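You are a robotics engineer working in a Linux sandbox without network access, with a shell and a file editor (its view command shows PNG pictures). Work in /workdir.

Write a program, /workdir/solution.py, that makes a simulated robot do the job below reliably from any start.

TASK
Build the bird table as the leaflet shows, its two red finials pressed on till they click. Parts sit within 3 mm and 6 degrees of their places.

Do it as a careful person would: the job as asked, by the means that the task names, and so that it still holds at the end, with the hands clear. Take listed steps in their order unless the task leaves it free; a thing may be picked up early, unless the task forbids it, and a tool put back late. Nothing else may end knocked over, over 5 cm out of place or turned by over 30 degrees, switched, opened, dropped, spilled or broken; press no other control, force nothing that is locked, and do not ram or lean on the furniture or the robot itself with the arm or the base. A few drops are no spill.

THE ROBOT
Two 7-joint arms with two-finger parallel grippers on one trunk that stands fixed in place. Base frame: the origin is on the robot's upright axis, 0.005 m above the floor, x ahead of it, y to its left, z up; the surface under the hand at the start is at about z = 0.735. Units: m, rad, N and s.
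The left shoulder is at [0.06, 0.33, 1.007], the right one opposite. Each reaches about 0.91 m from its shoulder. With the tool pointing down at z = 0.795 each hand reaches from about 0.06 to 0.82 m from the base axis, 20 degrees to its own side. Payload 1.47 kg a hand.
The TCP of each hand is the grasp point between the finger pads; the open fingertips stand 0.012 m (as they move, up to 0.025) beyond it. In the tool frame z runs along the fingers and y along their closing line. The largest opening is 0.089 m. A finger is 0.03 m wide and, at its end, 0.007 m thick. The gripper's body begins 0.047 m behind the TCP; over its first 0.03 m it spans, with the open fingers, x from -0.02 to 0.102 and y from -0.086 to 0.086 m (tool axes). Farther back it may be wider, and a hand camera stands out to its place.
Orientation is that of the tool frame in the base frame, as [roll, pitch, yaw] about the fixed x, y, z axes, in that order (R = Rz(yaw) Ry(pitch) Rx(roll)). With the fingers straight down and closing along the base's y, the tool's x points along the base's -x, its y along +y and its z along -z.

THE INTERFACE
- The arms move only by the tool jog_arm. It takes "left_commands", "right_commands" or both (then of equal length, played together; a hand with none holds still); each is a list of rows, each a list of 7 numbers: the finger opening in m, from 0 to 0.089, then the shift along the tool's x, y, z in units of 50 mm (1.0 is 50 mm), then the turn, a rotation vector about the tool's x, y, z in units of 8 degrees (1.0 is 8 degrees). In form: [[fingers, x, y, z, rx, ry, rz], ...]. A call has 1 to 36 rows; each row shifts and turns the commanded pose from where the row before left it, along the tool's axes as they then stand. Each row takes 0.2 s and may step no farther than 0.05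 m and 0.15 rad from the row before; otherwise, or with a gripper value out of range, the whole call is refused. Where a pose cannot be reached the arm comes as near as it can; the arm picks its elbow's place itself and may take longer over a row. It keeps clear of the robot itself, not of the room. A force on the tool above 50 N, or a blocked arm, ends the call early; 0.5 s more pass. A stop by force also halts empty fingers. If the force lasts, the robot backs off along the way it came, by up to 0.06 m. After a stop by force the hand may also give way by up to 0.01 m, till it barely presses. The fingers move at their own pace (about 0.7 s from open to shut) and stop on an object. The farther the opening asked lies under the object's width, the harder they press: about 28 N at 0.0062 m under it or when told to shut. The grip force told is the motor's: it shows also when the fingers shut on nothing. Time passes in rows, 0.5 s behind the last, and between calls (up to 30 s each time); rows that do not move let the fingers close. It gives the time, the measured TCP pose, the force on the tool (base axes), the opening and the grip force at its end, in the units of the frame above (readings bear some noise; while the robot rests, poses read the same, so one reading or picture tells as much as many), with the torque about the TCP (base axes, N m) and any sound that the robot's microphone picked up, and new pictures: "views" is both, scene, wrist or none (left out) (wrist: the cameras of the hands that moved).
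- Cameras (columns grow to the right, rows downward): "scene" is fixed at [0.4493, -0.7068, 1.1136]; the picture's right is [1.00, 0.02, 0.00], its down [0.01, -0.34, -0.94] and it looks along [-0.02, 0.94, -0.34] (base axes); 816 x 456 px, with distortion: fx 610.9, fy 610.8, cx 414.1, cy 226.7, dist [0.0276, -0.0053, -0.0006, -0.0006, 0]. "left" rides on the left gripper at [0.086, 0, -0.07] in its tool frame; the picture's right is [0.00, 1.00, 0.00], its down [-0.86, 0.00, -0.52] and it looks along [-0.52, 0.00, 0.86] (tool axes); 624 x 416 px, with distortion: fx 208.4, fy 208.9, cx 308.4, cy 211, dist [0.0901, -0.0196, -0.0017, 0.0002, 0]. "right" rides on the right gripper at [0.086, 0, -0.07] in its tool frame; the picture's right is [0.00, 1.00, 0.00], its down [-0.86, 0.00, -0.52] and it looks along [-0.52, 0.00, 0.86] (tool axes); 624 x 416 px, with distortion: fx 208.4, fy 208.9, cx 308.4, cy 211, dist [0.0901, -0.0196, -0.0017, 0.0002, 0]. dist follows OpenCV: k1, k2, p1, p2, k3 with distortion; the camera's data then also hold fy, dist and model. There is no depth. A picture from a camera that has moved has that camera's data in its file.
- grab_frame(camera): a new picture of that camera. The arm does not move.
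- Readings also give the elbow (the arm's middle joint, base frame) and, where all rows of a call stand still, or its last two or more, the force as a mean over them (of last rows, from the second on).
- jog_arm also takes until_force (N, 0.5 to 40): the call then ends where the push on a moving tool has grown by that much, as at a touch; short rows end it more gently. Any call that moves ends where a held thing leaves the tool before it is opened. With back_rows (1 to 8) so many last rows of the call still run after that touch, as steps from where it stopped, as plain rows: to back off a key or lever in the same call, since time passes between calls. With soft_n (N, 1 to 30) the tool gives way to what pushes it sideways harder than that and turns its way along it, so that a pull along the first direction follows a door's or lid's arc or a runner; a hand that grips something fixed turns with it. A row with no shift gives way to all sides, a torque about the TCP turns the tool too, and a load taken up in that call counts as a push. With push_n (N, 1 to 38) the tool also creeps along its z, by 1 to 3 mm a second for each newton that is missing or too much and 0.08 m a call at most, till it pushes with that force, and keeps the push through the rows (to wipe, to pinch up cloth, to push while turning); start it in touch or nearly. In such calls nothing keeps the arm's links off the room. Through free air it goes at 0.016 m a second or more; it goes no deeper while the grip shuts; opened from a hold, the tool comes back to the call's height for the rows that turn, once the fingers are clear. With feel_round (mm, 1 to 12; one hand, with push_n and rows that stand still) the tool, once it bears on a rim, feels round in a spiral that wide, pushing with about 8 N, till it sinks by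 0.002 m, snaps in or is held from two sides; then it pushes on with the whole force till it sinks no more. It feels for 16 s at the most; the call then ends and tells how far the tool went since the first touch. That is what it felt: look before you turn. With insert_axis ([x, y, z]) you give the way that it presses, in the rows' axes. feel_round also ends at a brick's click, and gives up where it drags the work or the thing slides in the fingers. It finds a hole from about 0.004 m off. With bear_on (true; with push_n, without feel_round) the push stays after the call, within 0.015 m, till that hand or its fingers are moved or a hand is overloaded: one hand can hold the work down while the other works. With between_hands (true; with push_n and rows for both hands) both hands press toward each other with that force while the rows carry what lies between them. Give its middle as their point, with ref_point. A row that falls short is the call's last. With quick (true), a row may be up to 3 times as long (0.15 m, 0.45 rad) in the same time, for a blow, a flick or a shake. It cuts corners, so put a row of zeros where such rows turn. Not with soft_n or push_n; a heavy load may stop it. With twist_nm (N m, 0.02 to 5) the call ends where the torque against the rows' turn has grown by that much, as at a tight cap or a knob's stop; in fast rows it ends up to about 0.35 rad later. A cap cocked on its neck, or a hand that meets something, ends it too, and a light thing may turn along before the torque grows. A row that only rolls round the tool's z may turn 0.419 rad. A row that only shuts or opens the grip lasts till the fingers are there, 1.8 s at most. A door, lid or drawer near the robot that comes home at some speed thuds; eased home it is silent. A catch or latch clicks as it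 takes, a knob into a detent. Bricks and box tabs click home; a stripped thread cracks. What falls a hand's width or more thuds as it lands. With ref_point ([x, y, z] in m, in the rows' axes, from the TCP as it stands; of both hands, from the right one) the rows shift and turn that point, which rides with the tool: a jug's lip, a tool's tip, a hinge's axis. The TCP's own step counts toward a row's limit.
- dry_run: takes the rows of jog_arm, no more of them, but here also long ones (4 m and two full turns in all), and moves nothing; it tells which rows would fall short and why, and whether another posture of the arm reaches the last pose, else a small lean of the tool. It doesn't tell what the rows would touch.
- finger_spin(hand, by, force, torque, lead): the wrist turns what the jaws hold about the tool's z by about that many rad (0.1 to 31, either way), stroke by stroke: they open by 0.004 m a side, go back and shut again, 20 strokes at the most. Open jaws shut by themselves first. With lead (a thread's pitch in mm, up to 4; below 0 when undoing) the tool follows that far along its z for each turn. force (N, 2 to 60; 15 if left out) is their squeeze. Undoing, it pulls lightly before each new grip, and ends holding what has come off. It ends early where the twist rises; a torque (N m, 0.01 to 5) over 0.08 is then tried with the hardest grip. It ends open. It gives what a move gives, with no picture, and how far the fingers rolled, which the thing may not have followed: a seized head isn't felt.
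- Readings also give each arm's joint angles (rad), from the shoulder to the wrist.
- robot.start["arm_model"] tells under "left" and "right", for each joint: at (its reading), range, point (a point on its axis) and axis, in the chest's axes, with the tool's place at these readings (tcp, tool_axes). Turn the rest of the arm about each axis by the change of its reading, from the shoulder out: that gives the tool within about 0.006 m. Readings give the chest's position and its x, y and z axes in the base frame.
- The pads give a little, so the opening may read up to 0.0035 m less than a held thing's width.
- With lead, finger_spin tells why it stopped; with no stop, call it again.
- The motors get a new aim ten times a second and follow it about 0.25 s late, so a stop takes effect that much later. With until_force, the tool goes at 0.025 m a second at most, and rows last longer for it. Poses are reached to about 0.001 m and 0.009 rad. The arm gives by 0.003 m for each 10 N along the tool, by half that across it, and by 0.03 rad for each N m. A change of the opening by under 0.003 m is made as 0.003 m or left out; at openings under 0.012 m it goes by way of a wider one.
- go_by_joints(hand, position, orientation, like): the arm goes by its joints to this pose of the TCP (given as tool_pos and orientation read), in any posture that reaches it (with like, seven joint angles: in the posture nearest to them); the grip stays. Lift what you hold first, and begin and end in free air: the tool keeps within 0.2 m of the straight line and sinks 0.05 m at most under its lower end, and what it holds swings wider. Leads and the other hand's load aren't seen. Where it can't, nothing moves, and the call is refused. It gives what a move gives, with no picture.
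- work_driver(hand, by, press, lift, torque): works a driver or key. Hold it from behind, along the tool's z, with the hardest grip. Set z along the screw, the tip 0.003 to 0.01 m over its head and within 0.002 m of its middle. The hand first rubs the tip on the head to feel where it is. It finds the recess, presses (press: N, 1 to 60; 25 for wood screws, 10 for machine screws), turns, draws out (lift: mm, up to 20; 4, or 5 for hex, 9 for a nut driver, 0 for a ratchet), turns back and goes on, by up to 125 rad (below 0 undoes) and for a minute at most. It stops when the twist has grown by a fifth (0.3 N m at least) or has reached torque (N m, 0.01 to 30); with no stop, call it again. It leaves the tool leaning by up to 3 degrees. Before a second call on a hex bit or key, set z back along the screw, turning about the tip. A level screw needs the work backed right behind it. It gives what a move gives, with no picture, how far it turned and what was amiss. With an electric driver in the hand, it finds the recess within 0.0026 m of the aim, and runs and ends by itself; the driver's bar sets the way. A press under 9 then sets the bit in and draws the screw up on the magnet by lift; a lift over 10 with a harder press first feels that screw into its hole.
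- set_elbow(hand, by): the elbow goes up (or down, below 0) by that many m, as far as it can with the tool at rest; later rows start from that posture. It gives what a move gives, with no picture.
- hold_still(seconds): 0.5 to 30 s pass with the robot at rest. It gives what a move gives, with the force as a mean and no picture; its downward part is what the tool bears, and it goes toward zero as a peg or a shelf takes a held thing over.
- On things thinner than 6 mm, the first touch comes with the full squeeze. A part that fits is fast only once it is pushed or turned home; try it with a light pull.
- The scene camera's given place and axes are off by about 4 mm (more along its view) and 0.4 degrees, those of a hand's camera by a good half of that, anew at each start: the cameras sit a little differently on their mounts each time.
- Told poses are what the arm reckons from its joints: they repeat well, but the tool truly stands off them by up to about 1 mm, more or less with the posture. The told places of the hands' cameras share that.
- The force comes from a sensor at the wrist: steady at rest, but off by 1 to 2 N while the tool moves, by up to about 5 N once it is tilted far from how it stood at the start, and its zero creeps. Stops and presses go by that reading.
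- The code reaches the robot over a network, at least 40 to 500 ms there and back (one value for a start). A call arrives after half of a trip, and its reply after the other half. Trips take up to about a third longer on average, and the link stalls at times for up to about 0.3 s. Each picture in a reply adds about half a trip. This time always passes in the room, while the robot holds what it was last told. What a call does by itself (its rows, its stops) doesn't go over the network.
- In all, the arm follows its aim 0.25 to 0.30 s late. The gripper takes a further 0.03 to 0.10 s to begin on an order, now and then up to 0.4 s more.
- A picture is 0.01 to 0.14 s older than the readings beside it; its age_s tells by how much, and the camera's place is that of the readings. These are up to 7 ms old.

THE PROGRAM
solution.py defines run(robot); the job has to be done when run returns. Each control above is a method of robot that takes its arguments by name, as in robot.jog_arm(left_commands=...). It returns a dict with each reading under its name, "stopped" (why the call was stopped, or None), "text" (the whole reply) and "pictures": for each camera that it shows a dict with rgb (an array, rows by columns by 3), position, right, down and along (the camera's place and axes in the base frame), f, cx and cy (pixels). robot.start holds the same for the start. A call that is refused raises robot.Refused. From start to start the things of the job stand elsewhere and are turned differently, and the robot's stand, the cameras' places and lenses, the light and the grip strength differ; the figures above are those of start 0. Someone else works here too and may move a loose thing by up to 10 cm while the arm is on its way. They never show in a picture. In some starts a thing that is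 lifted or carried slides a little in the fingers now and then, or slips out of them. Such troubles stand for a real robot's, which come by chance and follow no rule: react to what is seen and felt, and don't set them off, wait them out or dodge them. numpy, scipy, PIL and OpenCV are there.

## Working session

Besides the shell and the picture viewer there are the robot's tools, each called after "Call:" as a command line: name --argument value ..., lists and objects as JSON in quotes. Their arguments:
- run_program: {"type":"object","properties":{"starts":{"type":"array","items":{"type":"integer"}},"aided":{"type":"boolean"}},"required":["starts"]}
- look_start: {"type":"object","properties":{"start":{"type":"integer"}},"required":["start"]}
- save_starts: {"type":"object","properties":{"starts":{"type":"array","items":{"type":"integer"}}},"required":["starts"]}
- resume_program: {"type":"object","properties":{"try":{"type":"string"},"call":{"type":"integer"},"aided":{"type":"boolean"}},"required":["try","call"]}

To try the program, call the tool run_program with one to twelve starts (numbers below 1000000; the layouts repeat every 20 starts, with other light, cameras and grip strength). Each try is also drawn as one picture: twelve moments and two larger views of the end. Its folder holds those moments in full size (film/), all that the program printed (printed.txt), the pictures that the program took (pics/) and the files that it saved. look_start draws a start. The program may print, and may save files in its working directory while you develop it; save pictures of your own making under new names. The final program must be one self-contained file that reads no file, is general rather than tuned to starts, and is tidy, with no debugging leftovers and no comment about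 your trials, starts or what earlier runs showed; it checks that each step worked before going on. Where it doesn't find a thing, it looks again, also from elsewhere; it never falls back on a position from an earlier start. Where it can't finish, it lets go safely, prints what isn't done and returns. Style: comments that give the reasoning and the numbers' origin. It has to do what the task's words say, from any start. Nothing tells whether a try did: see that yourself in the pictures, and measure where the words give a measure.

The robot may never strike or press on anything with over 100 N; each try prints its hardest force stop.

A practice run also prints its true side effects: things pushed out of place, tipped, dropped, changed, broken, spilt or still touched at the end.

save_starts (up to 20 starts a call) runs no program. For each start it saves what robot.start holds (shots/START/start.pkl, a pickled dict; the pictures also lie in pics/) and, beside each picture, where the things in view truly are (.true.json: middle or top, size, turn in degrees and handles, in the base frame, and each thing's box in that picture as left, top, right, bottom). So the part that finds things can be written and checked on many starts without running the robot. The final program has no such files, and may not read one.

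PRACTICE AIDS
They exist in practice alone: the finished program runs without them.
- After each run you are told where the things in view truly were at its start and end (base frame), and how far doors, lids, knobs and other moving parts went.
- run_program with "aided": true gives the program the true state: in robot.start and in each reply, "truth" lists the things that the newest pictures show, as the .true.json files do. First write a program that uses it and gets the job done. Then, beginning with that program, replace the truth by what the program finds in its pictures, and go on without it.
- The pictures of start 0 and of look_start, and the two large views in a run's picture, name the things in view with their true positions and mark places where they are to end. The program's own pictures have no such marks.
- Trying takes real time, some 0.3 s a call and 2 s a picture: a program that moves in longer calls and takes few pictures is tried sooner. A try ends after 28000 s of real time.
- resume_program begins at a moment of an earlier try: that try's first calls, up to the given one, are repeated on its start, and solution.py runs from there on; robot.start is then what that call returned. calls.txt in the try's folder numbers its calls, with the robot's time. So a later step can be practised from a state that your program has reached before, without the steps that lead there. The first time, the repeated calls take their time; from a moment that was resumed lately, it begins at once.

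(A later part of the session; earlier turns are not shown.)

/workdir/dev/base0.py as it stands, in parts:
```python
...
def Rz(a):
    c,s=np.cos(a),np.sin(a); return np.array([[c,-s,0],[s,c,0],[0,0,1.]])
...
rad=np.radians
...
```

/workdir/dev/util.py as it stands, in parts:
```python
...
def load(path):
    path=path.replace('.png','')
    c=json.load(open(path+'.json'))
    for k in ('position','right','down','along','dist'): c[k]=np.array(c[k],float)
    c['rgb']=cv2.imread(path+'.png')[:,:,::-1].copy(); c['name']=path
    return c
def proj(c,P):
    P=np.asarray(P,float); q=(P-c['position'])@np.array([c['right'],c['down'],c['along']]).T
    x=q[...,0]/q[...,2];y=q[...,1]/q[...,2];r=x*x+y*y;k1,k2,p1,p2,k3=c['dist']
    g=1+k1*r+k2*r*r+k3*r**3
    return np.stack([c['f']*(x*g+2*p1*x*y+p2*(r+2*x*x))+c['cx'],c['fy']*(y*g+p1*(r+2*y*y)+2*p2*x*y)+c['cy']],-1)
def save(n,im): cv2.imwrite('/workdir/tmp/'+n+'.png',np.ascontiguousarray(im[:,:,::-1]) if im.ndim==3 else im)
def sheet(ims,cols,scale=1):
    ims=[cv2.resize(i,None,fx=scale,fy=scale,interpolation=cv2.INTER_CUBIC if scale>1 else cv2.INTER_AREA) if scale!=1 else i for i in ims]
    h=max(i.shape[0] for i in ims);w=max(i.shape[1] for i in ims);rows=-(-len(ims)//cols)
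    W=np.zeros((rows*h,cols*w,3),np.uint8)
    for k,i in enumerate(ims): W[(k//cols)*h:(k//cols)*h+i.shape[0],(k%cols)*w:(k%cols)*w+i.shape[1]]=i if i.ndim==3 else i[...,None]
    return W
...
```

View /workdir/tmp/a.png

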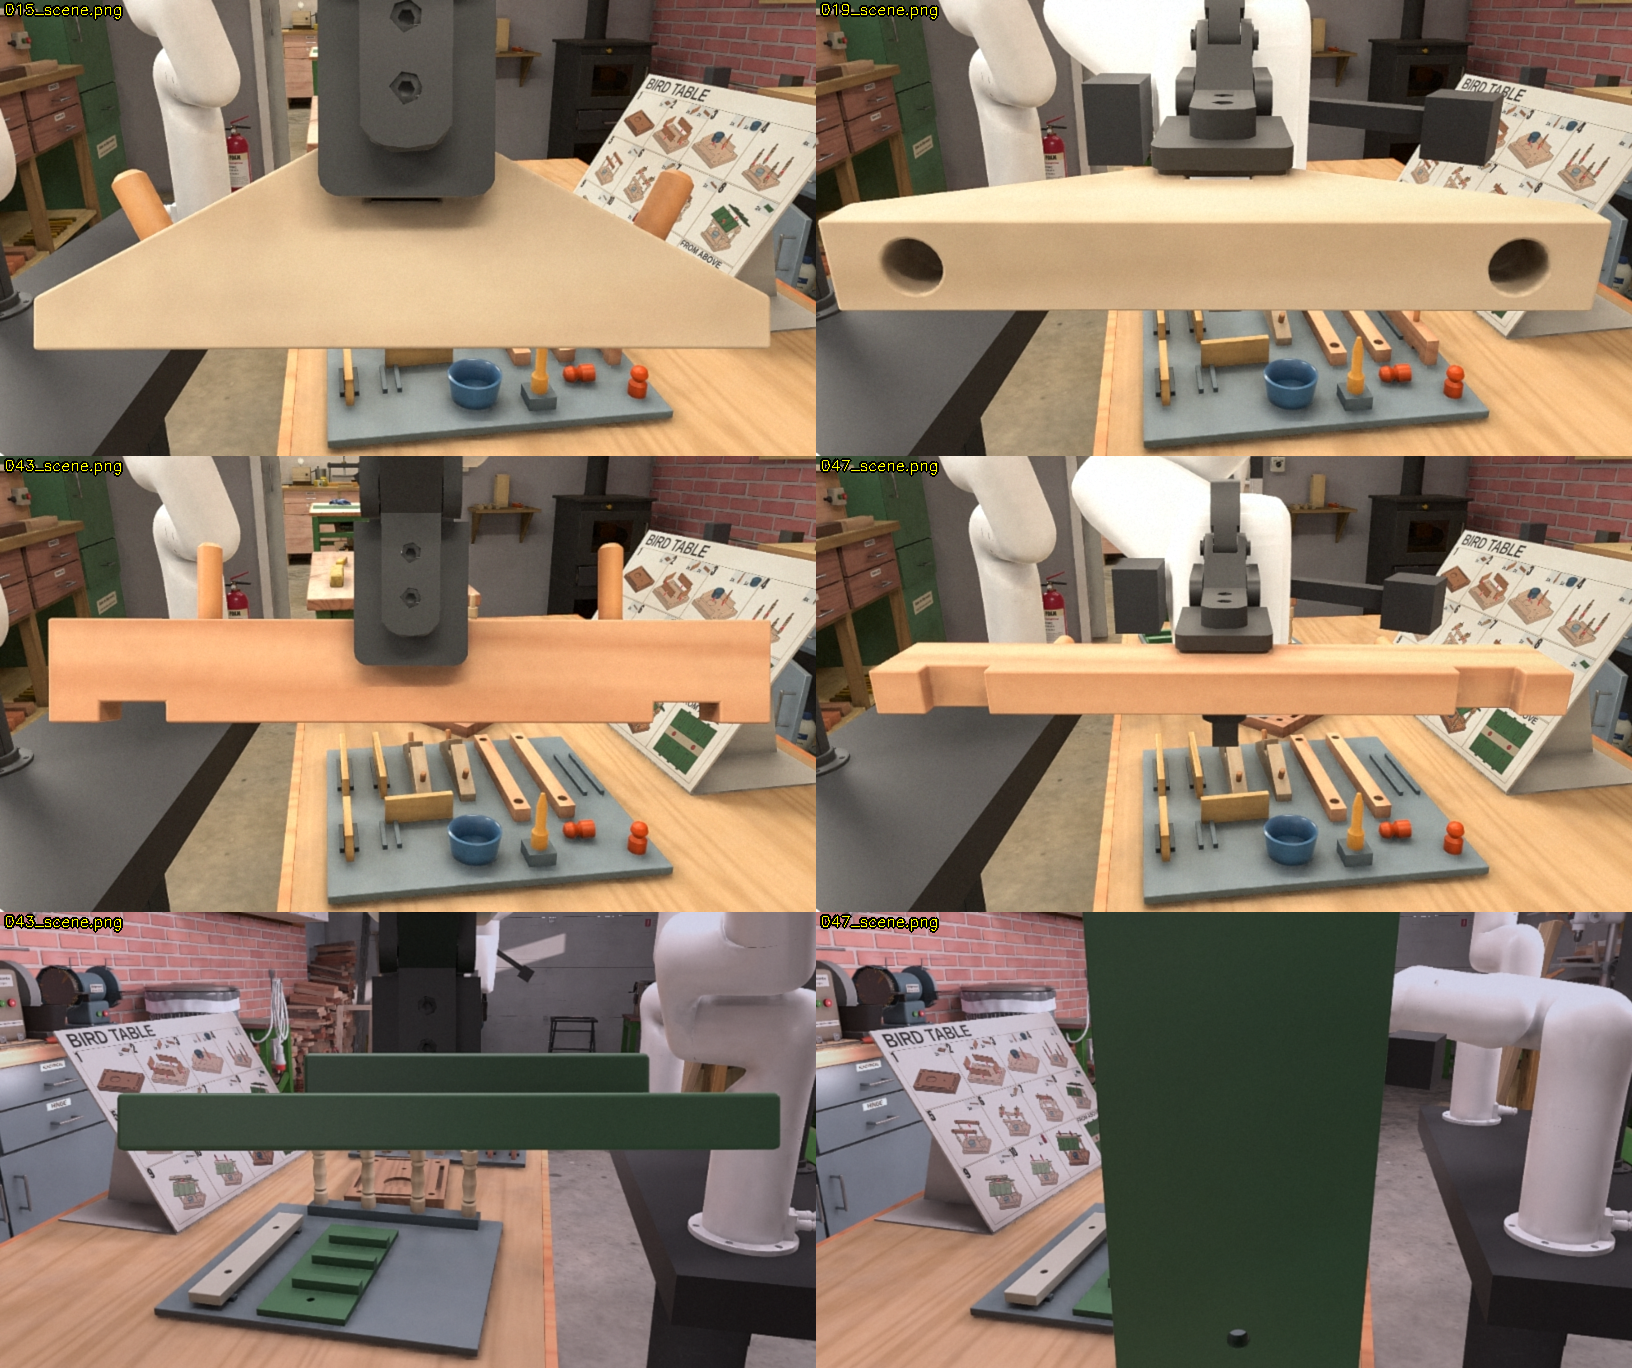

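View /workdir/tmp/b.png

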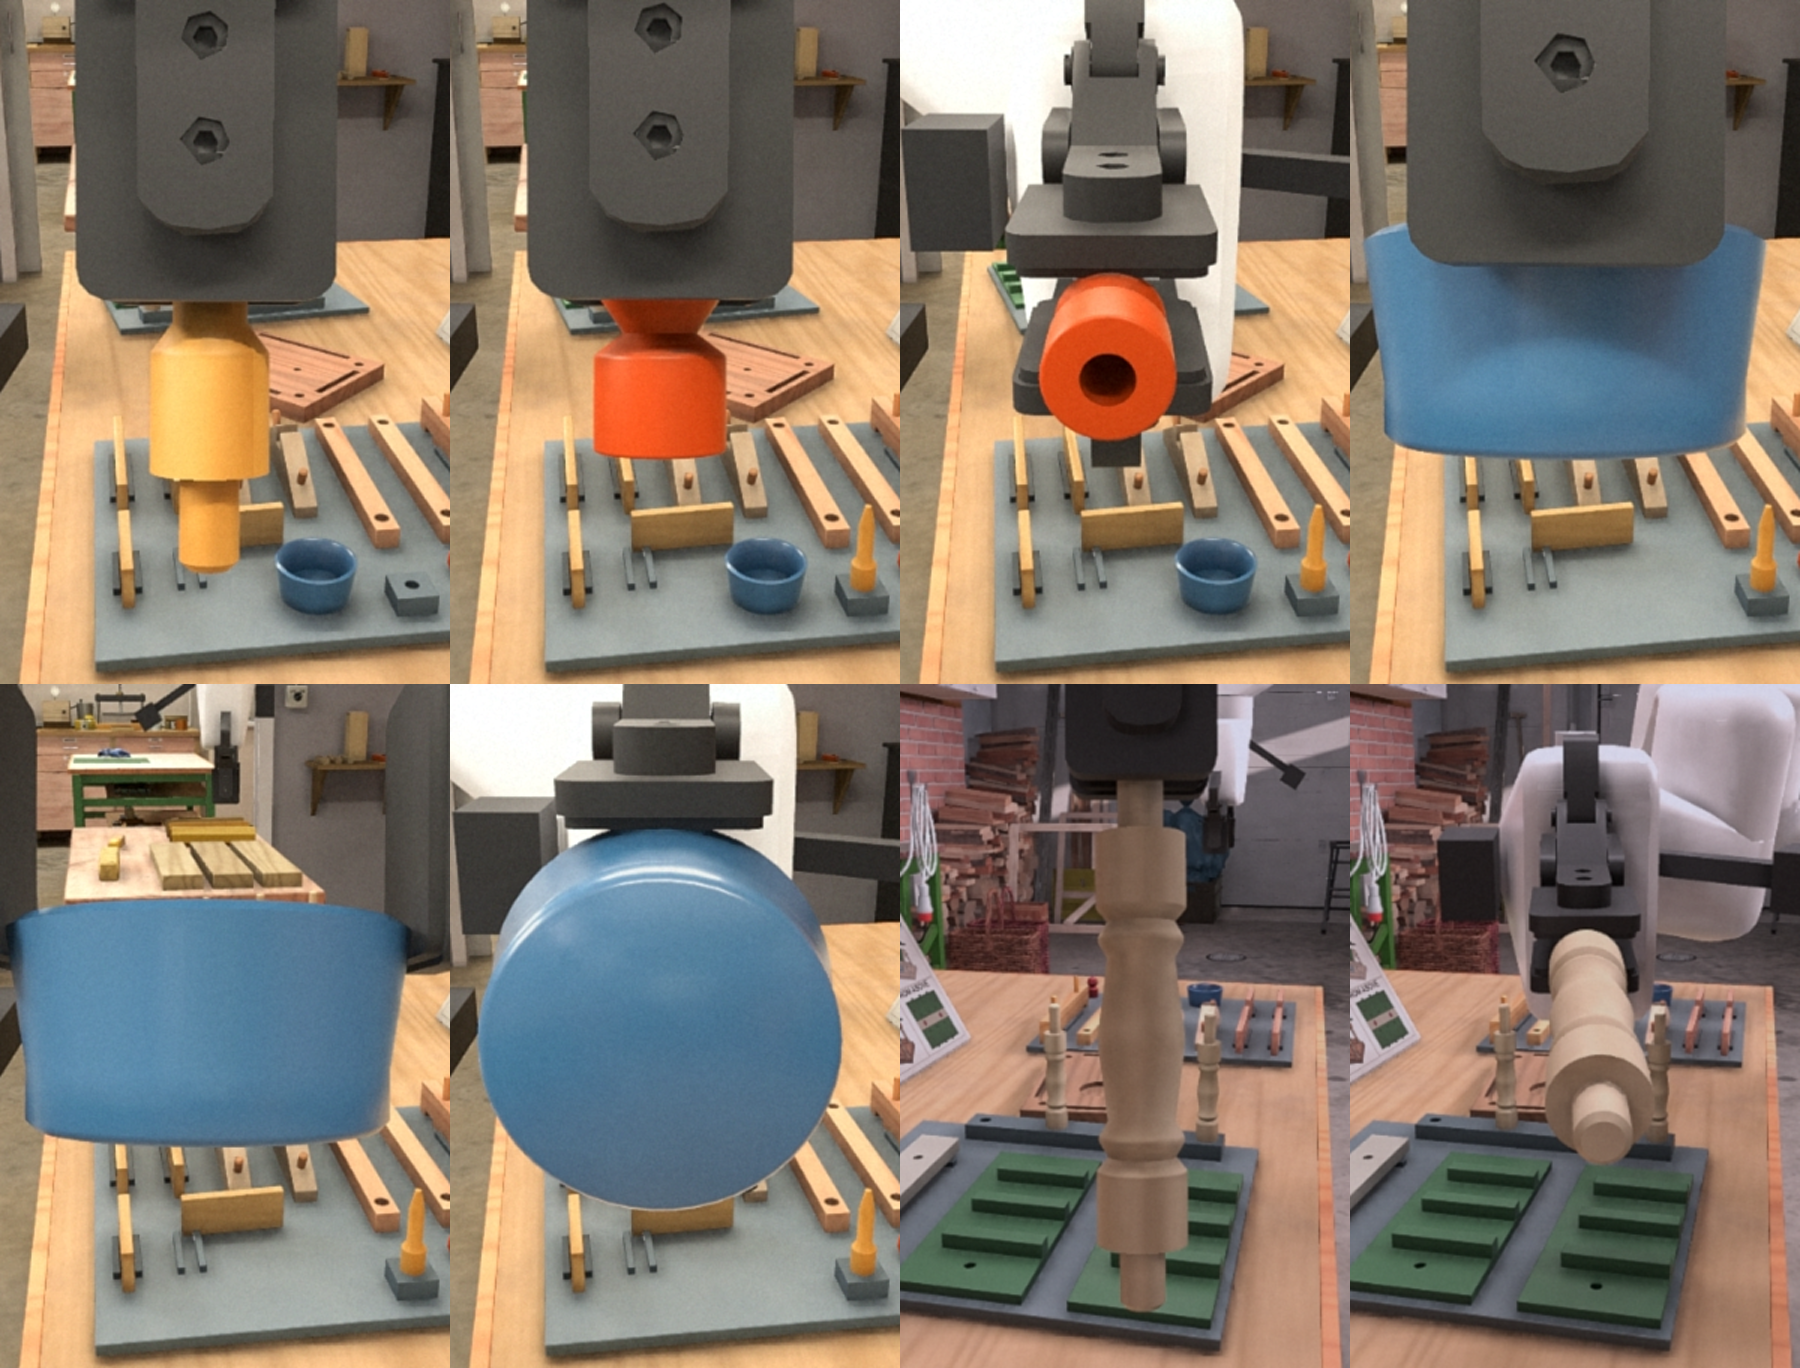

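```bash
cd /workdir/dev; python3 -c "
from util import *; from base0 import Rz,rad
def ortho(f,cx,cy,z,yaw,hx,hy,s):
    c=load('../runs/'+f)
    x,y=np.meshgrid(np.arange(-hx,hx,1/s),np.arange(hy,-hy,-1/s))
    P=np.stack([x,y,0*x],-1)*1e-3@Rz(rad(yaw)).T+[cx,cy,z]
    m=proj(c,P).astype(np.float32); im=cv2.remap(c['rgb'],m[...,0],m[...,1],cv2.INTER_CUBIC)
    st=20 if s>2 else 50
    for gx in range(-200,201,st):
        for gy in range(-200,201,st):
            cv2.circle(im,(int((gx+hx)*s),int((hy-gy)*s)),1 if gx or gy else 3,(255,0,255),-1)
    return im
a=sheet([ortho('004_start0/pics/011_right',.481,.227,.753,-39,125,85,2.4),ortho('004_start0/pics/103_left',.418,.577,.7545,-73,125,85,2.4),ortho('004_start0/pics/091_left',.5162,.607,.7645,-73,125,85,2.4)],3)
b=sheet([ortho('004_start0/pics/000_right',.503,-.078,.7465,9,200,200,1.5),ortho('004_start0/pics/000_left',.40,.54,.7465,17,200,200,1.5),ortho('005_start0/pics/043_scene',.503,-.078,.75,9,200,200,1.5)],3)
save('a',np.vstack([a,b]))
"
```

```text
(no output)
```

View /workdir/tmp/a.png

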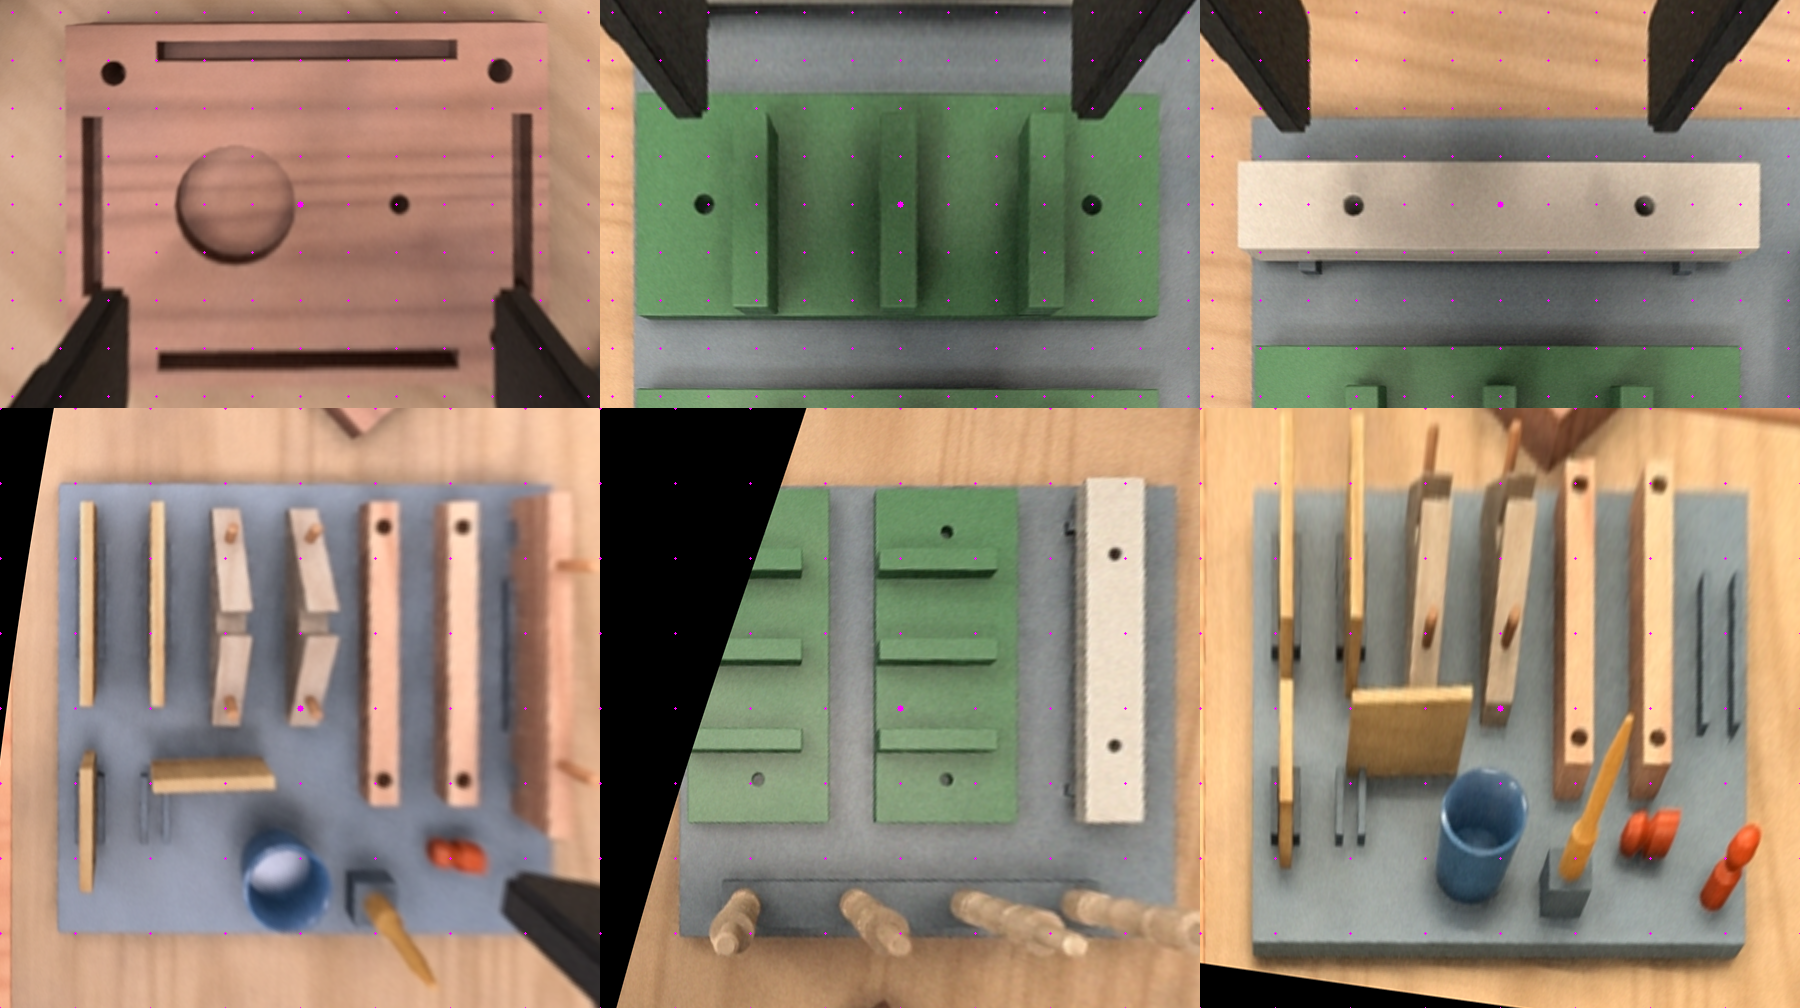

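```bash
mkdir -p /workdir/dev/src; cd /workdir/dev/src; cat > 10_geometry.py <<'EOF'
import itertools

import cv2
import numpy as np
from scipy.spatial import ConvexHull
from scipy.spatial.transform import Rotation

MM = 1e-3
DEG = np.pi / 180
X, Y, Z = np.eye(3)


# ----------------------------------------------------------------------------
# Poses (4 x 4 matrices)
# ----------------------------------------------------------------------------

def pose(rotation=np.eye(3), position=(0, 0, 0)):
    T = np.eye(4)
    T[:3, :3], T[:3, 3] = rotation, position
    return T


def shift(vector):
    return pose(position=vector)


def turn(vector):
    return pose(cv2.Rodrigues(np.array(vector, float))[0])


def inverse(T):
    return pose(T[:3, :3].T, -T[:3, :3].T @ T[:3, 3])


def moved(T, points):
    return points @ T[:3, :3].T + T[:3, 3]


def nudged(T, step):
    """T after a step (shift, rotation vector) along its own axes."""
    return T @ shift(step[:3]) @ turn(step[3:])


def step_between(A, B):
    """The step along A's axes that leads to B."""
    D = inverse(A) @ B
    return np.r_[D[:3, 3], Rotation.from_matrix(D[:3, :3]).as_rotvec()]


def norm(vectors):
    return np.linalg.norm(vectors, axis=-1)


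def unit(vectors):
    return vectors / (norm(vectors)[..., None] + 1e-12)


def spread(shift_mm, turn_deg):
    """Six standard deviations of a pose; either argument is one value or three."""
    return np.r_[np.ones(3) * shift_mm * MM, np.ones(3) * turn_deg * DEG]


def pointing_down(position, yaw, pitch=0.0):
    """A tool pose with the fingers down, whose camera looks out along yaw.

    A positive pitch swings the fingers back, so the camera looks more steeply down.
    """
    return shift(position) @ turn(Z * yaw) @ turn(Y * (np.pi + pitch))


EOF
cat > 20_shape.py <<'EOF'
# ----------------------------------------------------------------------------
# Shapes
# ----------------------------------------------------------------------------

CREASE, OUTLINE, MOUTH = range(3)  # kinds of edge; a mouth is the rim of a hole or groove
SIDES = 10                         # round solids count as prisms of this many sides


class Shape:
    """A rigid thing, described in mm and kept in m.

    edges   points on sharp edges, for the cameras to find
    limbs   points on the axes of round pieces, whose outline depends on the viewpoint
    solids  convex pieces (as planes), which hide things and take up room
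    skin    points on the surface, for keeping clear of it
    """

    def __init__(self, name, colour):
        self.name, self.colour = name, colour
        self.edges = np.zeros((0, 13))  # point, tangent, both faces' normals, is a mouth
        self.limbs = np.zeros((0, 8))   # point, axis, radius, slope of the radius
        self.solids = np.zeros((0, SIDES + 2, 4))
        self.balls = np.zeros((0, 4))   # a sphere round each solid
        self.skin = np.zeros((0, 3))
        self.corners = np.zeros((0, 3))

    def _edge(self, points, tangents, first, second, mouth):
        columns = np.broadcast_arrays(points * MM, tangents, first, second)
        rows = np.c_[np.hstack(columns), np.full(len(points), mouth)]
        self.edges = np.vstack([self.edges, rows])

    def _line(self, a, b, first, second, mouth=False):
        # The count grows with the root of the length, so short ends have their say too.
        count = int(1.3 * np.sqrt(norm(b - a)) - 0.5)
        along = (np.arange(count)[:, None] + 0.8) / (count + 0.6)
        self._edge(a + along * (b - a), unit(b - a), first, second, mouth)

    def _solid(self, corners):
        corners = corners * MM
        planes = ConvexHull(corners).equations
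        alike = planes[:, :3] @ planes[:, :3].T > 0.9999
        planes = planes[np.unique(alike.argmax(1))]
        self.solids = np.vstack([self.solids, np.resize(planes, (1, SIDES + 2, 4))])
        middle = corners.mean(0)
        self.balls = np.vstack([self.balls, np.r_[middle, norm(corners - middle).max()]])
        self.corners = np.vstack([self.corners, corners])

    @staticmethod
    def _between(a, b, pitch=4.0):
        return np.linspace(a, b, int(np.max(norm(b - a)) / pitch) + 2)

    @staticmethod
    def _spokes(frame, count):
        angles = np.arange(count)[:, None] * 2 * np.pi / count
        return np.cos(angles) * frame[:3, 0] + np.sin(angles) * frame[:3, 1]

    def prism(self, outline, depth, frame=pose(), pieces=None):
        """An anticlockwise outline in the frame's xy, drawn out evenly along its z.

        pieces lists the corners of its convex parts, where it has several.
        """
        flat = moved(frame, np.c_[outline, np.zeros(len(outline))])
        axis = frame[:3, 2]
        half = axis * depth / 2
        ahead = np.roll(flat, -1, 0)
        walls = unit(np.cross(ahead - flat, axis))
        for i, (a, b) in enumerate(zip(flat, ahead)):
            self._line(a + half, b + half, axis, walls[i])
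            self._line(a - half, b - half, -axis, walls[i])
            self._line(a - half, a + half, walls[i - 1], walls[i])
            wall = self._between(self._between(a, b) - half, self._between(a, b) + half, 6.0)
            self.skin = np.vstack([self.skin, wall.reshape(-1, 3) * MM])
        for piece in pieces or [range(len(flat))]:
            self._solid(np.vstack([flat[list(piece)] + half, flat[list(piece)] - half]))
        return self

    def block(self, length, width, height, at=(0, 0, 0)):
        """A box whose underside's middle is at `at`."""
        outline = np.array([(-1, -1), (1, -1), (1, 1), (-1, 1)]) * (length / 2, width / 2)
        return self.prism(outline, height, shift(at + Z * height / 2))

    def turned(self, profile, rims, frame=pose()):
        """A round piece from (radius, height) pairs going up; rims are its sharp corners."""
        profile = np.array(profile, float)
        origin, axis = frame[:3, 3], frame[:3, 2]
        runs = unit(np.diff(profile, axis=0))
        normals = np.vstack([(0, -1), runs[:, ::-1] * (1, -1), (0, 1)])
        for i in rims:
            radius, height = profile[i]
            spokes = self._spokes(frame, 2 * int(2.6 * np.sqrt(radius) + 0.5))
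            below, above = (spokes * n[0] + axis * n[1] for n in normals[i:i + 2])
            self._edge(origin + axis * height + spokes * radius, np.cross(axis, spokes),
                       above, below, False)
        for (r0, h0), (r1, h1) in zip(profile, profile[1:]):
            spokes = self._spokes(frame, 4 * int(r0 / 2 + 2))
            wall = self._between(spokes * r0 + axis * h0, spokes * r1 + axis * h1)
            self.skin = np.vstack([self.skin, (origin + wall.reshape(-1, 3)) * MM])
            count = int((h1 - h0) / 3 + 0.3)
            for t in (np.arange(count) + 0.5) / max(count, 1):
                point, radius = origin + axis * (h0 + t * (h1 - h0)), r0 + t * (r1 - r0)
                limb = np.r_[point * MM, axis, radius * MM, (r1 - r0) / (h1 - h0)]
                self.limbs = np.vstack([self.limbs, limb])
            if count:
                spokes = self._spokes(frame, SIDES)
                self._solid(origin + np.vstack([spokes * r0 + axis * h0, spokes * r1 + axis * h1]))
        return self

    def hole(self, at, diameter, facing=Z):
        spokes = self._spokes(pose(), 2 * int(2.6 * np.sqrt(diameter / 2) + 0.5))
        self._edge(at + spokes * diameter / 2, np.cross(Z, spokes), facing, -spokes, True)
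        return self

    def groove(self, at, length, width):
        ends = at + np.array([(-1, -1, 0), (1, -1, 0), (1, 1, 0), (-1, 1, 0)]) * (length, width, 0) / 2
        for a, b in zip(ends, np.roll(ends, -1, 0)):
            self._line(a, b, Z, unit(np.cross(Z, b - a)), True)
        return self

    def contour(self, eye):
        """Edges that face the eye: points, tangents, directions off the material, kinds."""
        points, tangents, first, second = (self.edges[:, i:i + 3] for i in (0, 3, 6, 9))
        mouth = self.edges[:, 12] > 0
        sight = unit(eye - points)
        a, b = (sight * first).sum(1), (sight * second).sum(1)
        shown = np.where(mouth, a > 0.2, (a > 0) | (b > 0))
        kinds = np.where(mouth, MOUTH, np.where((a > 0) & (b > 0), CREASE, OUTLINE))
        outward = np.where(mouth[:, None], second, first + second)
        found = [(points[shown], tangents[shown], outward[shown], kinds[shown])]

        # A cone's outline runs where its surface normal is square to the line of sight.
        centre, axis, radius, slope = np.split(self.limbs, [3, 6, 7], 1)
        along = ((eye - centre) * axis).sum(1, keepdims=True)
        across = eye - centre - along * axis
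        cosine = (radius + slope * along) / (norm(across)[:, None] + 1e-9)
        shown = np.abs(cosine[:, 0]) < 0.9
        sine = np.sqrt(1 - np.minimum(cosine ** 2, 1))
        near = unit(across)
        side = np.cross(axis, near)
        for spoke in (cosine * near + sine * side, cosine * near - sine * side):
            found.append(((centre + radius * spoke)[shown], unit(axis + slope * spoke)[shown],
                          spoke[shown], np.full(shown.sum(), OUTLINE)))
        return [np.concatenate(column) for column in zip(*found)]

    def hides(self, eye, points, margin):
        """Which points lie behind the solids, grown by margin (all in the shape's frame)."""
        rays = points - eye
        to_ball = self.balls[:, :3] - eye
        miss = norm(to_ball) ** 2 - np.maximum(unit(rays) @ to_ball.T, 0) ** 2
        ray, solid = np.nonzero(miss < (self.balls[:, 3] + abs(margin)) ** 2)
        room = (margin - self.solids[..., 3] - self.solids[..., :3] @ eye)[solid]
        speed = np.einsum("nkj,nj->nk", self.solids[solid, :, :3], rays[ray]) + 1e-12
        enter = np.where(speed < 0, room / speed, 0).max(1)
        leave = np.where(speed > 0, room / speed, 1).min(1)
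        return np.bincount(ray[enter < np.minimum(leave, 1)], minlength=len(points)) > 0

    def distance(self, points):
        """How far each point lies outside the solids, at least (below 0: inside)."""
        planes = self.solids.reshape(-1, 4)
        heights = planes[:, :3] @ points.T + planes[:, 3:]
        return heights.reshape(len(self.solids), SIDES + 2, -1).max(1).min(0)


class Body:
    """A thing at a place. A held one has its hand, and T is then given in the tool's frame."""

    def __init__(self, shape, T, hand=None):
        self.shape, self.T, self.hand = shape, T, hand

    def seen_at(self, view):
        return view.tools[self.hand] @ self.T if self.hand else self.T


EOF
cat > 30_view.py <<'EOF'
# ----------------------------------------------------------------------------
# Pictures, and fitting shapes to their edges
# ----------------------------------------------------------------------------

# Brightness and two colour differences; those count more, as grain and shadows leave them alone.
CHANNELS = np.array([[0.33, 0.34, 0.33], [0.6, 0.0, -0.6], [-0.35, 0.7, -0.35]], np.float32)


def sample(image, pixels, interpolation=cv2.INTER_LINEAR):
    """The image's values at an (n, m, 2) array of pixels."""
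    return cv2.remap(image, pixels.astype(np.float32), None, interpolation,
                     borderMode=cv2.BORDER_REPLICATE)


class View:
    """One picture, with the pose of its camera and of the hands at that moment."""

    def __init__(self, picture, mount, tools, grippers):
        self.rgb = np.asarray(picture["rgb"])
        self.focal = np.array([picture["f"], picture.get("fy", picture["f"])])
        self.middle = np.array([picture["cx"], picture["cy"]])
        self.lens = [float(k) for k in picture.get("dist", np.zeros(5))]
        axes = np.array([picture["right"], picture["down"], picture["along"]]).T
        self.told = pose(Rotation.from_matrix(axes).as_matrix(), picture["position"])
        self.mount = mount          # the camera's error on its mount, shared by its views
        self.slack = np.zeros(6)    # what the arm's own error adds in this posture
        self.tools, self.grippers = tools, grippers
        image = cv2.GaussianBlur(self.rgb.astype(np.float32) @ CHANNELS.T, (0, 0), 0.6)
        self.dx = cv2.Scharr(image, -1, 1, 0, scale=1 / 32)
        self.dy = cv2.Scharr(image, -1, 0, 1, scale=1 / 32)
        # Most of a picture is plain surface, so the median gradient tells its grain.
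        self.grain = float(np.median(norm(self.dx[::4, ::4]))) + 0.3

    @property
    def T(self):
        return nudged(self.told, self.mount + self.slack)

    def project(self, points):
        local = moved(inverse(self.T), points)
        depth = np.maximum(local[..., 2], 1e-3)
        x, y = local[..., 0] / depth, local[..., 1] / depth
        k1, k2, p1, p2, k3 = self.lens
        r2 = np.minimum(x * x + y * y, 3.5)  # the lens model folds back beyond the corners
        gain = 1 + r2 * (k1 + r2 * (k2 + r2 * k3)) + np.clip(2 * (p1 * y + p2 * x), -0.1, 0.1)
        return np.stack([x * gain + p2 * r2, y * gain + p1 * r2], -1) * self.focal + self.middle

    def frames(self, pixels, border=4):
        rows, columns = self.rgb.shape[:2]
        u, v = pixels[..., 0], pixels[..., 1]
        return (u > border) & (v > border) & (u < columns - 1 - border) & (v < rows - 1 - border)

    def hidden(self, points, bodies, margin):
        eye = self.T[:3, 3]
        behind = np.zeros(len(points), bool)
        for body in bodies:
            back = inverse(body.seen_at(self))
            behind |= body.shape.hides(moved(back, eye), moved(back, points), margin)
        return behind


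class Trace:
    """A body's visible edges in one view, and the picture's edges found across them."""

    def __init__(self, view, body, others, reach):
        self.view, self.body = view, body
        T = body.seen_at(view)
        eye = moved(inverse(T), view.T[:3, 3])
        local, tangents, outward, kinds = body.shape.contour(eye)
        points = moved(T, local)
        keep = ~body.shape.hides(eye, local, -0.25 * MM)
        self.possible = keep.sum()
        keep &= view.frames(view.project(points))
        others = [other for other in others if other is not body]
        keep[keep] = ~view.hidden(points[keep], others + view.grippers, 0.8 * MM)
        points, tangents, outward = points[keep], tangents[keep], outward[keep]
        self.points, self.kinds, self.keep = points, kinds[keep], keep
        if not len(points):
            return
        probes = view.project(points[:, None] + np.vstack([np.zeros(3), np.eye(3) * 1e-4]))
        self.pixels = probes[:, 0]
        flow = (probes[:, 1:] - probes[:, :1]) / 1e-4
        normals = unit(np.einsum("nij,ni->nj", flow, tangents @ T[:3, :3].T))[:, ::-1] * (1, -1)
        gain = np.einsum("nij,nj->ni", flow, normals)
        sign = np.where((gain * (outward @ T[:3, :3].T)).sum(1) < 0, -1, 1)[:, None]
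        self.normals = normals * sign  # in the picture, pointing off the material
        self.gain = gain * sign        # pixels along the normal for each m that the point moves
        self._measure(reach)

    def __len__(self):
        return len(self.points)

    def _measure(self, reach):
        steps = np.arange(-reach - 1, reach + 1.1, 1.0)
        line = self.pixels[:, None] + self.normals[:, None] * steps[:, None]
        nx, ny = self.normals[:, 0, None, None], self.normals[:, 1, None, None]
        aside = self.normals[:, None, ::-1] * (0.7, -0.7)
        dx, dy = (sum(sample(image, line + s * aside, cv2.INTER_CUBIC) for s in (-1, 1)) / 2
                  for image in (self.view.dx, self.view.dy))
        across, along = dx * nx + dy * ny, dy * nx - dx * ny
        size = norm(across)
        before, here, after = size[:, :-2], size[:, 1:-1], size[:, 2:]
        peak = (here > before) & (here >= after)
        peak &= (self.kinds != MOUTH)[:, None] | (across[:, 1:-1, 0] < 0)  # holes are dark
        curve = np.minimum(before - 2 * here + after, -1e-6)
        self.offsets = steps[1:-1] + np.where(peak, 0.5 * (before - after) / curve, 0)
        energy = np.maximum(here ** 2 - 4 * norm(along)[:, 1:-1] ** 2, 0) * peak
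        self.quality = energy / (energy + (3 * self.view.grain) ** 2)
        self.strength = np.sqrt(energy)

    def match(self, expected, tolerance):
        """For each point the likeliest edge near the expected offset: its miss and weight."""
        misses = self.offsets - np.reshape(expected, (-1, 1))
        nearness = np.exp(-0.5 * (misses / tolerance) ** 2)
        best = (self.quality * np.sqrt(self.strength) * nearness).argmax(1)
        rows = np.arange(len(self))
        return misses[rows, best], (self.quality * nearness)[rows, best]

    def leverage(self, frame):
        """Pixels that each point moves for a step of the given frame, which carries it."""
        moment = np.cross(self.points - frame[:3, 3], self.gain)
        return np.hstack([self.gain @ frame[:3, :3], moment @ frame[:3, :3]])


EOF
cd ..; cat > fitdims.py <<'EOF'
# dev tool: bundle adjustment with free shape dimensions
exec(''.join(open('src/'+f).read() for f in ('10_geometry.py','20_shape.py','30_view.py')))
from util import *
np.set_printoptions(precision=2,suppress=True,linewidth=200)
UP=turn(X*90*DEG)
def dowel(s,d,h,fr): s.turned([(d/2,0),(d/2,h-1.2),(d/2-1,h)],[2],fr)
def s_floor(L=200,W=150,H=18,hx=80,hy=55,hd=10.8,gy=64.5,gl=125,gw=8.8,gx=89.5,sl=75,sw=8.8,dx=-30,dd=50,px=38,pd=8.8):
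    s=Shape('floor','wood').block(L,W,H,(0,0,18-H))
    for a in(-1,1):
        for b in (-1,1): s.hole((a*hx,b*hy,18),hd)
        s.groove((0,a*gy,18),gl,gw).groove((a*gx,0,18),sw,sl)
    return s.hole((dx,0,18),dd).hole((px,0,18),pd)
def s_long(L=124,W=8,H=30): return Shape('l','w').block(L,W,H)
def s_short(L=74,W=8,H=30): return Shape('s','w').block(L,W,H)
def s_beam(L=192,W=18,H=16,hx=80,hd=11.4): return Shape('b','w').block(L,W,H).hole((hx,0,H),hd).hole((-hx,0,H),hd)
def s_cap(L=216,W=36,H=8,hx=60,hd=8.6): return Shape('b','w').block(L,W,H).hole((hx,0,H),hd).hole((-hx,0,H),hd)
def s_gable(L=70,W=18,e=9.8,sl=28,nw=7.7,nz=29,dx=49.5,dd=7,dh=15,hx=55,hd=11.4):
    t=np.tan(sl*DEG);top=e+(L-nw)*t
    s=Shape('g','w').prism([(-L,0),(L,0),(L,e),(nw,top),(nw,nz),(-nw,nz),(-nw,top),(-L,e)],W,UP,[(0,1,2,4,5,7),(2,3,4),(5,6,7)])
    for a in(-1,1): dowel(s,dd,dh,shift((a*dx,0,e+(L-dx)*t))@turn(Y*a*sl*DEG)); s.hole((a*hx,0,0),hd,-Z)
    return s
def s_ridge(L=104,W=14,H=29.5,n0=70.3,n1=89.7,nz=6,dx=60,dd=7,dh=23):
    s=Shape('r','w').prism([(-L,0),(-n1,0),(-n1,nz),(-n0,nz),(-n0,0),(n0,0),(n0,nz),(n1,nz),(n1,0),(L,0),(L,H),(-L,H)],W,UP,[(0,1,2,11),(3,4,5,6),(7,8,9,10),(2,7,10,11)])
    for a in(-1,1): dowel(s,dd,dh,shift((a*dx,0,H)))
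    return s
def s_panel(L=216,W=92,H=8,hx=80,hy=0.,hd=8.6,bx=58,by=-8,bl=72,bw=14,bh=12):
    s=Shape('p','g').block(L,W,H).hole((hx,hy,H),hd).hole((-hx,hy,H),hd).hole((hx,hy,0),hd,-Z).hole((-hx,hy,0),hd,-Z)
    for a in(-1,0,1): s.block(bw,bl,bh,(a*bx,by,H))
    return s
def s_post(t=13,r=5,R=10,a=17,n1=21,rn=7.2,b1=24.5,rb=9.3,w1=29,rw=7.4,m=48,rm=9.5,w2=66,b2=70,n2=74,a2=78,H=95,top=117):
    return Shape('post','w').turned([(r-1.2,-t),(r,-t+1.5),(r,0),(R,0),(R,a),(rn,n1),(rb,b1),(rw,w1),(rm,m-4),(rm,m+4),(rw,w2),(rb,b2),(rn,n2),(R,a2),(R,H),(r,H),(r,top-1.5),(r-1.2,top)],[0,1,3,14,17])
def s_peg(t=12,r=4,R=8,a=17,b=22,r2=5,c=44,rt=1.5,top=59):
    return Shape('peg','w').turned([(r-1.2,-t),(r,-t+1.5),(r,0),(R,0),(R,a),(r2,b),(r2,c),(rt,top)],[0,1,3,4])
def s_finial(R=9,a=14,rn=5.5,n=17,r1=7.6,h1=21,rb=8.3,hb=24.5,r2=7,h2=28.5,rt=3,top=32,hd=7.4):
    return Shape('f','r').turned([(R,0),(R,a),(rn,n),(r1,h1),(rb,hb),(r2,h2),(rt,top)],[0,1]).hole((0,0,0),hd,-Z)
def s_dish(r0=23.5,r1=24,h1=7,R=27,h2=24.5,Rt=26.5,H=26): return Shape('d','b').turned([(r0,0),(r1,h1),(R,h2),(Rt,H)],[0,3])
def s_tray(L=330,W=300,H=11.5): return Shape('t','g').block(L,W,H,(0,0,-H))
def s_rack(L=250,W=30,H=13.5): return Shape('t','g').block(L,W,H)
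def s_block(L=28,W=28,H=12.5): return Shape('t','g').block(L,W,H)
def fingertip(w): return 0.0255-0.055+np.sqrt(0.055**2-(w/2-0.009)**2)
def gripper(w):
    h=w/2/MM;t=fingertip(w)/MM; s=Shape('gr','k'); F=turn(Z*90*DEG)@UP
    for a in (0,180):
        f=turn(Z*a*DEG)@F
        s.prism([(h,t-41),(h+7,t-41),(h+7,t),(h,t)],30,f)
        s.prism([(h+7,t-41),(h+12,t-41),(h+12,t-8),(h+7,t-8)],15,f)
        s.prism([(h-2,t-58),(h+30,t-78),(h+42,t-72),(h+17,t-36),(h,t-36)],28,f)
    return s.prism([(-38,-150),(38,-150),(21,-47),(-21,-47)],104,UP)
CAM=pose(np.array([[0,1,0],[-0.8556,0,-0.5176],[-0.5176,0,0.8556]]).T,(0.0857,0,-0.0704))
def mkview(f,mount,w=0.0888):
    c=load(f); v=View(c,mount,{},[]); v.name=f
    if 'scene' not in f:
        v.tool=v.told@inverse(CAM); v.grippers=[Body(gripper(w),v.tool)]
    return v
import inspect
def solve(items,views,free,fixed=(),rounds=((8,(5,3,2)),(4,(2,1.2)),(3,(1,0.7)),(3,(0.7,0.6)),(3,(0.6,))),slack=spread(0.4,0.06),msig=spread(3,0.3),dims=None,psig=3):
    # items: list of (fn, Body, sigma)
    dims=dims if dims is not None else {}
    for fn,b,sg in items: dims.setdefault(fn,{k:float(p.default) for k,p in inspect.signature(fn).parameters.items()})
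    keys=[(fn,k) for fn in dims if fn in free for k in dims[fn] if (fn,k) not in fixed]
    d0={k:dims[k[0]][k[1]] for k in keys}
    mounts=list({id(v.mount):v.mount for v in views}.values())
    nb,nv,nm=len(items),len(views),len(mounts); n=6*(nb+nv+nm)+len(keys); T0=[b.T.copy() for _,b,_ in items]
    for reach,tols in rounds:
        sh={fn:fn(**d) for fn,d in dims.items()}
        for fn,b,_ in items: b.shape=sh[fn]
        alt={(fn,k):fn(**{**dims[fn],k:dims[fn][k]+1e-4}) for fn,k in keys}
        rows=[]
        for j,v in enumerate(views):
            for i,(fn,b,_) in enumerate(items):
                T=b.seen_at(v)
                if norm(T[:3,3]-v.T[:3,3])/v.focal[0]>0.0016: continue
                t=Trace(v,b,[x[1] for x in items],reach)
                if len(t)<5: continue
                m=[id(x) for x in mounts].index(id(v.mount)); Jc=-t.leverage(v.T)
                J=[t.leverage(T),Jc,Jc]; ix=[*range(6*i,6*i+6),*range(6*(nb+j),6*(nb+j)+6),*range(6*(nb+nv+m),6*(nb+nv+m)+6)]
                eye=moved(inverse(T),v.T[:3,3])
                for q,k in enumerate(keys):
                    if k[0] is fn:
                        P=alt[k].contour(eye)[0]
                        if len(P)==len(t.keep): J.append(((moved(T,P[t.keep])-t.points)*t.gain).sum(1,keepdims=True)/1e-4); ix.append(6*(nb+nv+nm)+q)
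                rows.append((t,np.hstack(J),np.array(ix)))
        sig=np.concatenate([s for _,_,s in items]+[slack]*nv+[msig]*nm+[np.full(len(keys),psig)])
        cur=np.concatenate([step_between(a,b.T) for a,(_,b,_) in zip(T0,items)]+[v.slack for v in views]+mounts+[[dims[k[0]][k[1]]-d0[k] for k in keys]])
        x=np.zeros(n)
        for tol in np.repeat(tols,3):
            H=np.diag(1/sig**2);g=-cur/sig**2;ee=ww=cnt=0
            for t,J,ix in rows:
                p=J@x[ix];e,w=t.match(p,tol);ee+=(w*e*e).sum();ww+=w.sum();cnt+=len(w);w=w/0.5**2
                H[np.ix_(ix,ix)]+=J.T@(J*w[:,None]);g[ix]+=J.T@(w*(e+p))
            x=np.linalg.solve(H,g)
        for i,(_,b,_) in enumerate(items): b.T=nudged(b.T,x[6*i:6*i+6])
        for j,v in enumerate(views): v.slack+=x[6*(nb+j):6*(nb+j)+6]
        for m,mo in enumerate(mounts): mo+=x[6*(nb+nv+m):6*(nb+nv+m)+6]
        for q,k in enumerate(keys): dims[k[0]][k[1]]+=x[6*(nb+nv+nm)+q]
    print('rms',np.sqrt(ee/ww).round(3),'inl',(ww/cnt).round(2),'mounts',[np.r_[m[:3]/MM,m[3:]/DEG] for m in mounts])
    for fn in free: print(fn.__name__,' '.join(f'{k}={x:.2f}' for k,x in dims[fn].items()))
    return dims
def draw(v,bodies,k=2,others=None):
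    im=cv2.resize(v.rgb,None,fx=k,fy=k,interpolation=cv2.INTER_CUBIC)
    for b in bodies:
        t=Trace(v,b,bodies if others is None else others,3)
        if not len(t): continue
        e,w=t.match(0*t.kinds,1)
        for p,x in zip(t.pixels,w): cv2.circle(im,tuple(np.round(((p+.5)*k-.5)*16).astype(int).tolist()),16,(0,255,0) if x>0.4 else (255,0,255),-1,cv2.LINE_AA,4)
    return im
def at(x,y,z,yaw): return shift((x,y,z))@turn(Z*yaw*DEG)
def show(items):
    for fn,b,_ in items: print(fn.__name__,b.T[:3,3]/MM,Rotation.from_matrix(b.T[:3,:3]).as_euler('xyz',degrees=True))
EOF
cat > fd1.py <<'EOF'
from fitdims import *
import time;t0=time.time()
F=sorted(glob.glob('../runs/004*/pics/*.png')); mR=np.zeros(6);mL=np.zeros(6)
VR=[mkview(f,mR) for f in F if 'right' in f][1:-5]; VL=[mkview(f,mL) for f in F if 'left' in f][1:]
z=.7462;S=spread(3,(0.1,0.1,2))
it=lambda fn,*a:(fn,Body(None,at(*a)),S)
A=[it(s_floor,.481,.227,.735,-39),it(s_long,.353,-.03,z,-81),it(s_long,.396,-.024,z,-81),it(s_short,.375,-.166,z,-81),it(s_short,.446,-.126,z,-169),it(s_dish,.502,-.183,z,0),it(s_peg,.564,-.192,.759,0),it(s_block,.564,-.192,z,9),
 it(s_beam,.543,-.033,z,-81),it(s_beam,.592,-.025,z,-81),it(s_gable,.442,-.026,z,-81),it(s_gable,.491,-.019,z,-81),it(s_ridge,.641,-.021,z,-81),it(s_finial,.665,-.176,z,0),it(s_tray,.506,-.078,z,9)]
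solve(A,VR,[s_floor,s_long,s_short,s_beam,s_gable,s_ridge,s_peg,s_dish,s_finial,s_tray,s_block]);show(A)
print('slack',np.std([v.slack for v in VR],0)/spread(1,1))
B=[it(s_post,x,y,.760,0) for x,y in((.34,.386),(.407,.406),(.474,.426),(.541,.447))]+[it(s_rack,.4405,.416,z,17),it(s_panel,.302,.541,z,-73),it(s_panel,.418,.577,z,-73),it(s_cap,.516,.607,.756,-73),it(s_tray,.4185,.543,z,17)]
solve(B,VL,[s_post,s_rack,s_panel,s_cap,s_tray]);show(B)
print('slack',np.std([v.slack for v in VL],0)/spread(1,1),time.time()-t0)
save('a',sheet([draw(VR[22],[a[1] for a in A])[:640],draw(VL[4],[a[1] for a in B])[:640]],1))
EOF
python3 fd1.py
```

```text
rms 0.223 inl 0.77 mounts [array([-2.98,  0.04,  0.44,  0.09,  0.19,  0.06])]
s_floor L=199.93 W=149.97 H=18.07 hx=80.04 hy=55.03 hd=9.86 gy=64.02 gl=124.33 gw=8.25 gx=89.01 sl=74.32 sw=8.33 dx=-29.96 dd=49.74 px=37.97 pd=7.58
s_long L=123.37 W=7.81 H=29.69
s_short L=73.55 W=7.68 H=29.76
s_beam L=191.80 W=17.97 H=15.87 hx=80.03 hd=10.32
s_gable L=69.87 W=17.85 e=10.03 sl=28.05 nw=7.29 nz=27.91 dx=49.50 dd=6.83 dh=15.22 hx=55.00 hd=11.40
s_ridge L=103.82 W=13.83 H=29.48 n0=70.37 n1=89.40 nz=6.23 dx=60.03 dd=6.84 dh=23.41
s_peg t=12.00 r=4.00 R=7.90 a=16.88 b=21.37 r2=4.94 c=44.86 rt=1.95 top=59.10
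s_dish r0=23.09 r1=24.30 h1=10.34 R=27.00 h2=24.50 Rt=26.93 H=24.14
s_finial R=8.75 a=13.18 rn=5.33 n=17.12 r1=8.10 h1=21.04 rb=8.49 hb=24.27 r2=6.97 h2=28.68 rt=3.32 top=32.33 hd=7.40
s_tray L=329.51 W=299.36 H=7.97
s_block L=27.27 W=27.32 H=13.10
s_floor [481.67 226.62 735.16] [  0.04  -0.02 -38.63]
s_long [353.33 -30.32 746.05] [ -0.07  -0.01 -81.11]
s_long [395.87 -23.7  746.04] [  0.03  -0.02 -81.11]
s_short [ 374.55 -165.74  746.05] [ -0.06  -0.05 -81.09]
s_short [ 446.39 -125.9   746.11] [   0.09   -0.08 -168.87]
s_dish [ 502.07 -183.31  747.72] [-0.04 -0.2  -0.01]
s_peg [ 563.94 -191.76  759.2 ] [-0.01  0.01 -0.  ]
s_block [ 564.02 -191.81  746.8 ] [-0.02 -0.03  8.98]
s_beam [543.17 -32.99 746.11] [  0.01  -0.02 -81.12]
s_beam [592.59 -25.26 746.16] [  0.08  -0.01 -81.11]
s_gable [441.88 -26.58 745.76] [ -0.05  -0.07 -81.13]
s_gable [491.36 -18.85 745.78] [  0.07  -0.06 -81.11]
s_ridge [641.65 -21.64 746.41] [  0.09  -0.06 -81.11]
s_finial [ 664.77 -176.03  745.83] [-0.   -0.01 -0.  ]
s_tray [505.9  -79.34 745.72] [-0.05 -0.05  8.91]
slack [0.1  0.12 0.16 0.02 0.02 0.02]
rms 0.258 inl 0.7 mounts [array([-0.35,  0.99,  0.93,  0.12, -0.24,  0.01])]
s_post t=13.00 r=5.03 R=9.97 a=18.28 n1=22.30 rn=9.43 b1=26.33 rb=9.47 w1=30.24 rw=7.52 m=47.89 rm=9.45 w2=64.96 b2=69.22 n2=75.40 a2=74.61 H=93.02 top=116.56
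s_rack L=239.62 W=29.56 H=14.84
s_panel L=215.84 W=91.58 H=8.72 hx=80.04 hy=0.05 hd=8.04 bx=56.03 by=-9.08 bl=73.26 bw=13.19 bh=11.60
s_cap L=215.25 W=35.73 H=11.03 hx=59.99 hd=7.98
s_tray L=329.38 W=299.70 H=0.12
s_post [340.2  385.91 759.75] [-0.08  0.04  0.  ]
s_post [407.17 406.14 759.87] [-0.12  0.06 -0.01]
s_post [474.29 426.42 759.83] [-0.11 -0.04 -0.  ]
s_post [541.3  446.74 759.87] [-0.06 -0.    0.  ]
s_rack [440.77 416.18 747.54] [ 0.02 -0.01 16.81]
s_panel [301.34 541.5  746.54] [ -0.01  -0.03 -73.19]
s_panel [418.2  576.8  746.58] [  0.04  -0.05 -73.16]
s_cap [516.   606.38 754.03] [  0.21  -0.03 -73.18]
s_tray [418.38 541.24 747.05] [-0.04 -0.07 16.84]
slack [0.19 0.09 0.19 0.03 0.03 0.02] 10.311539888381958
```

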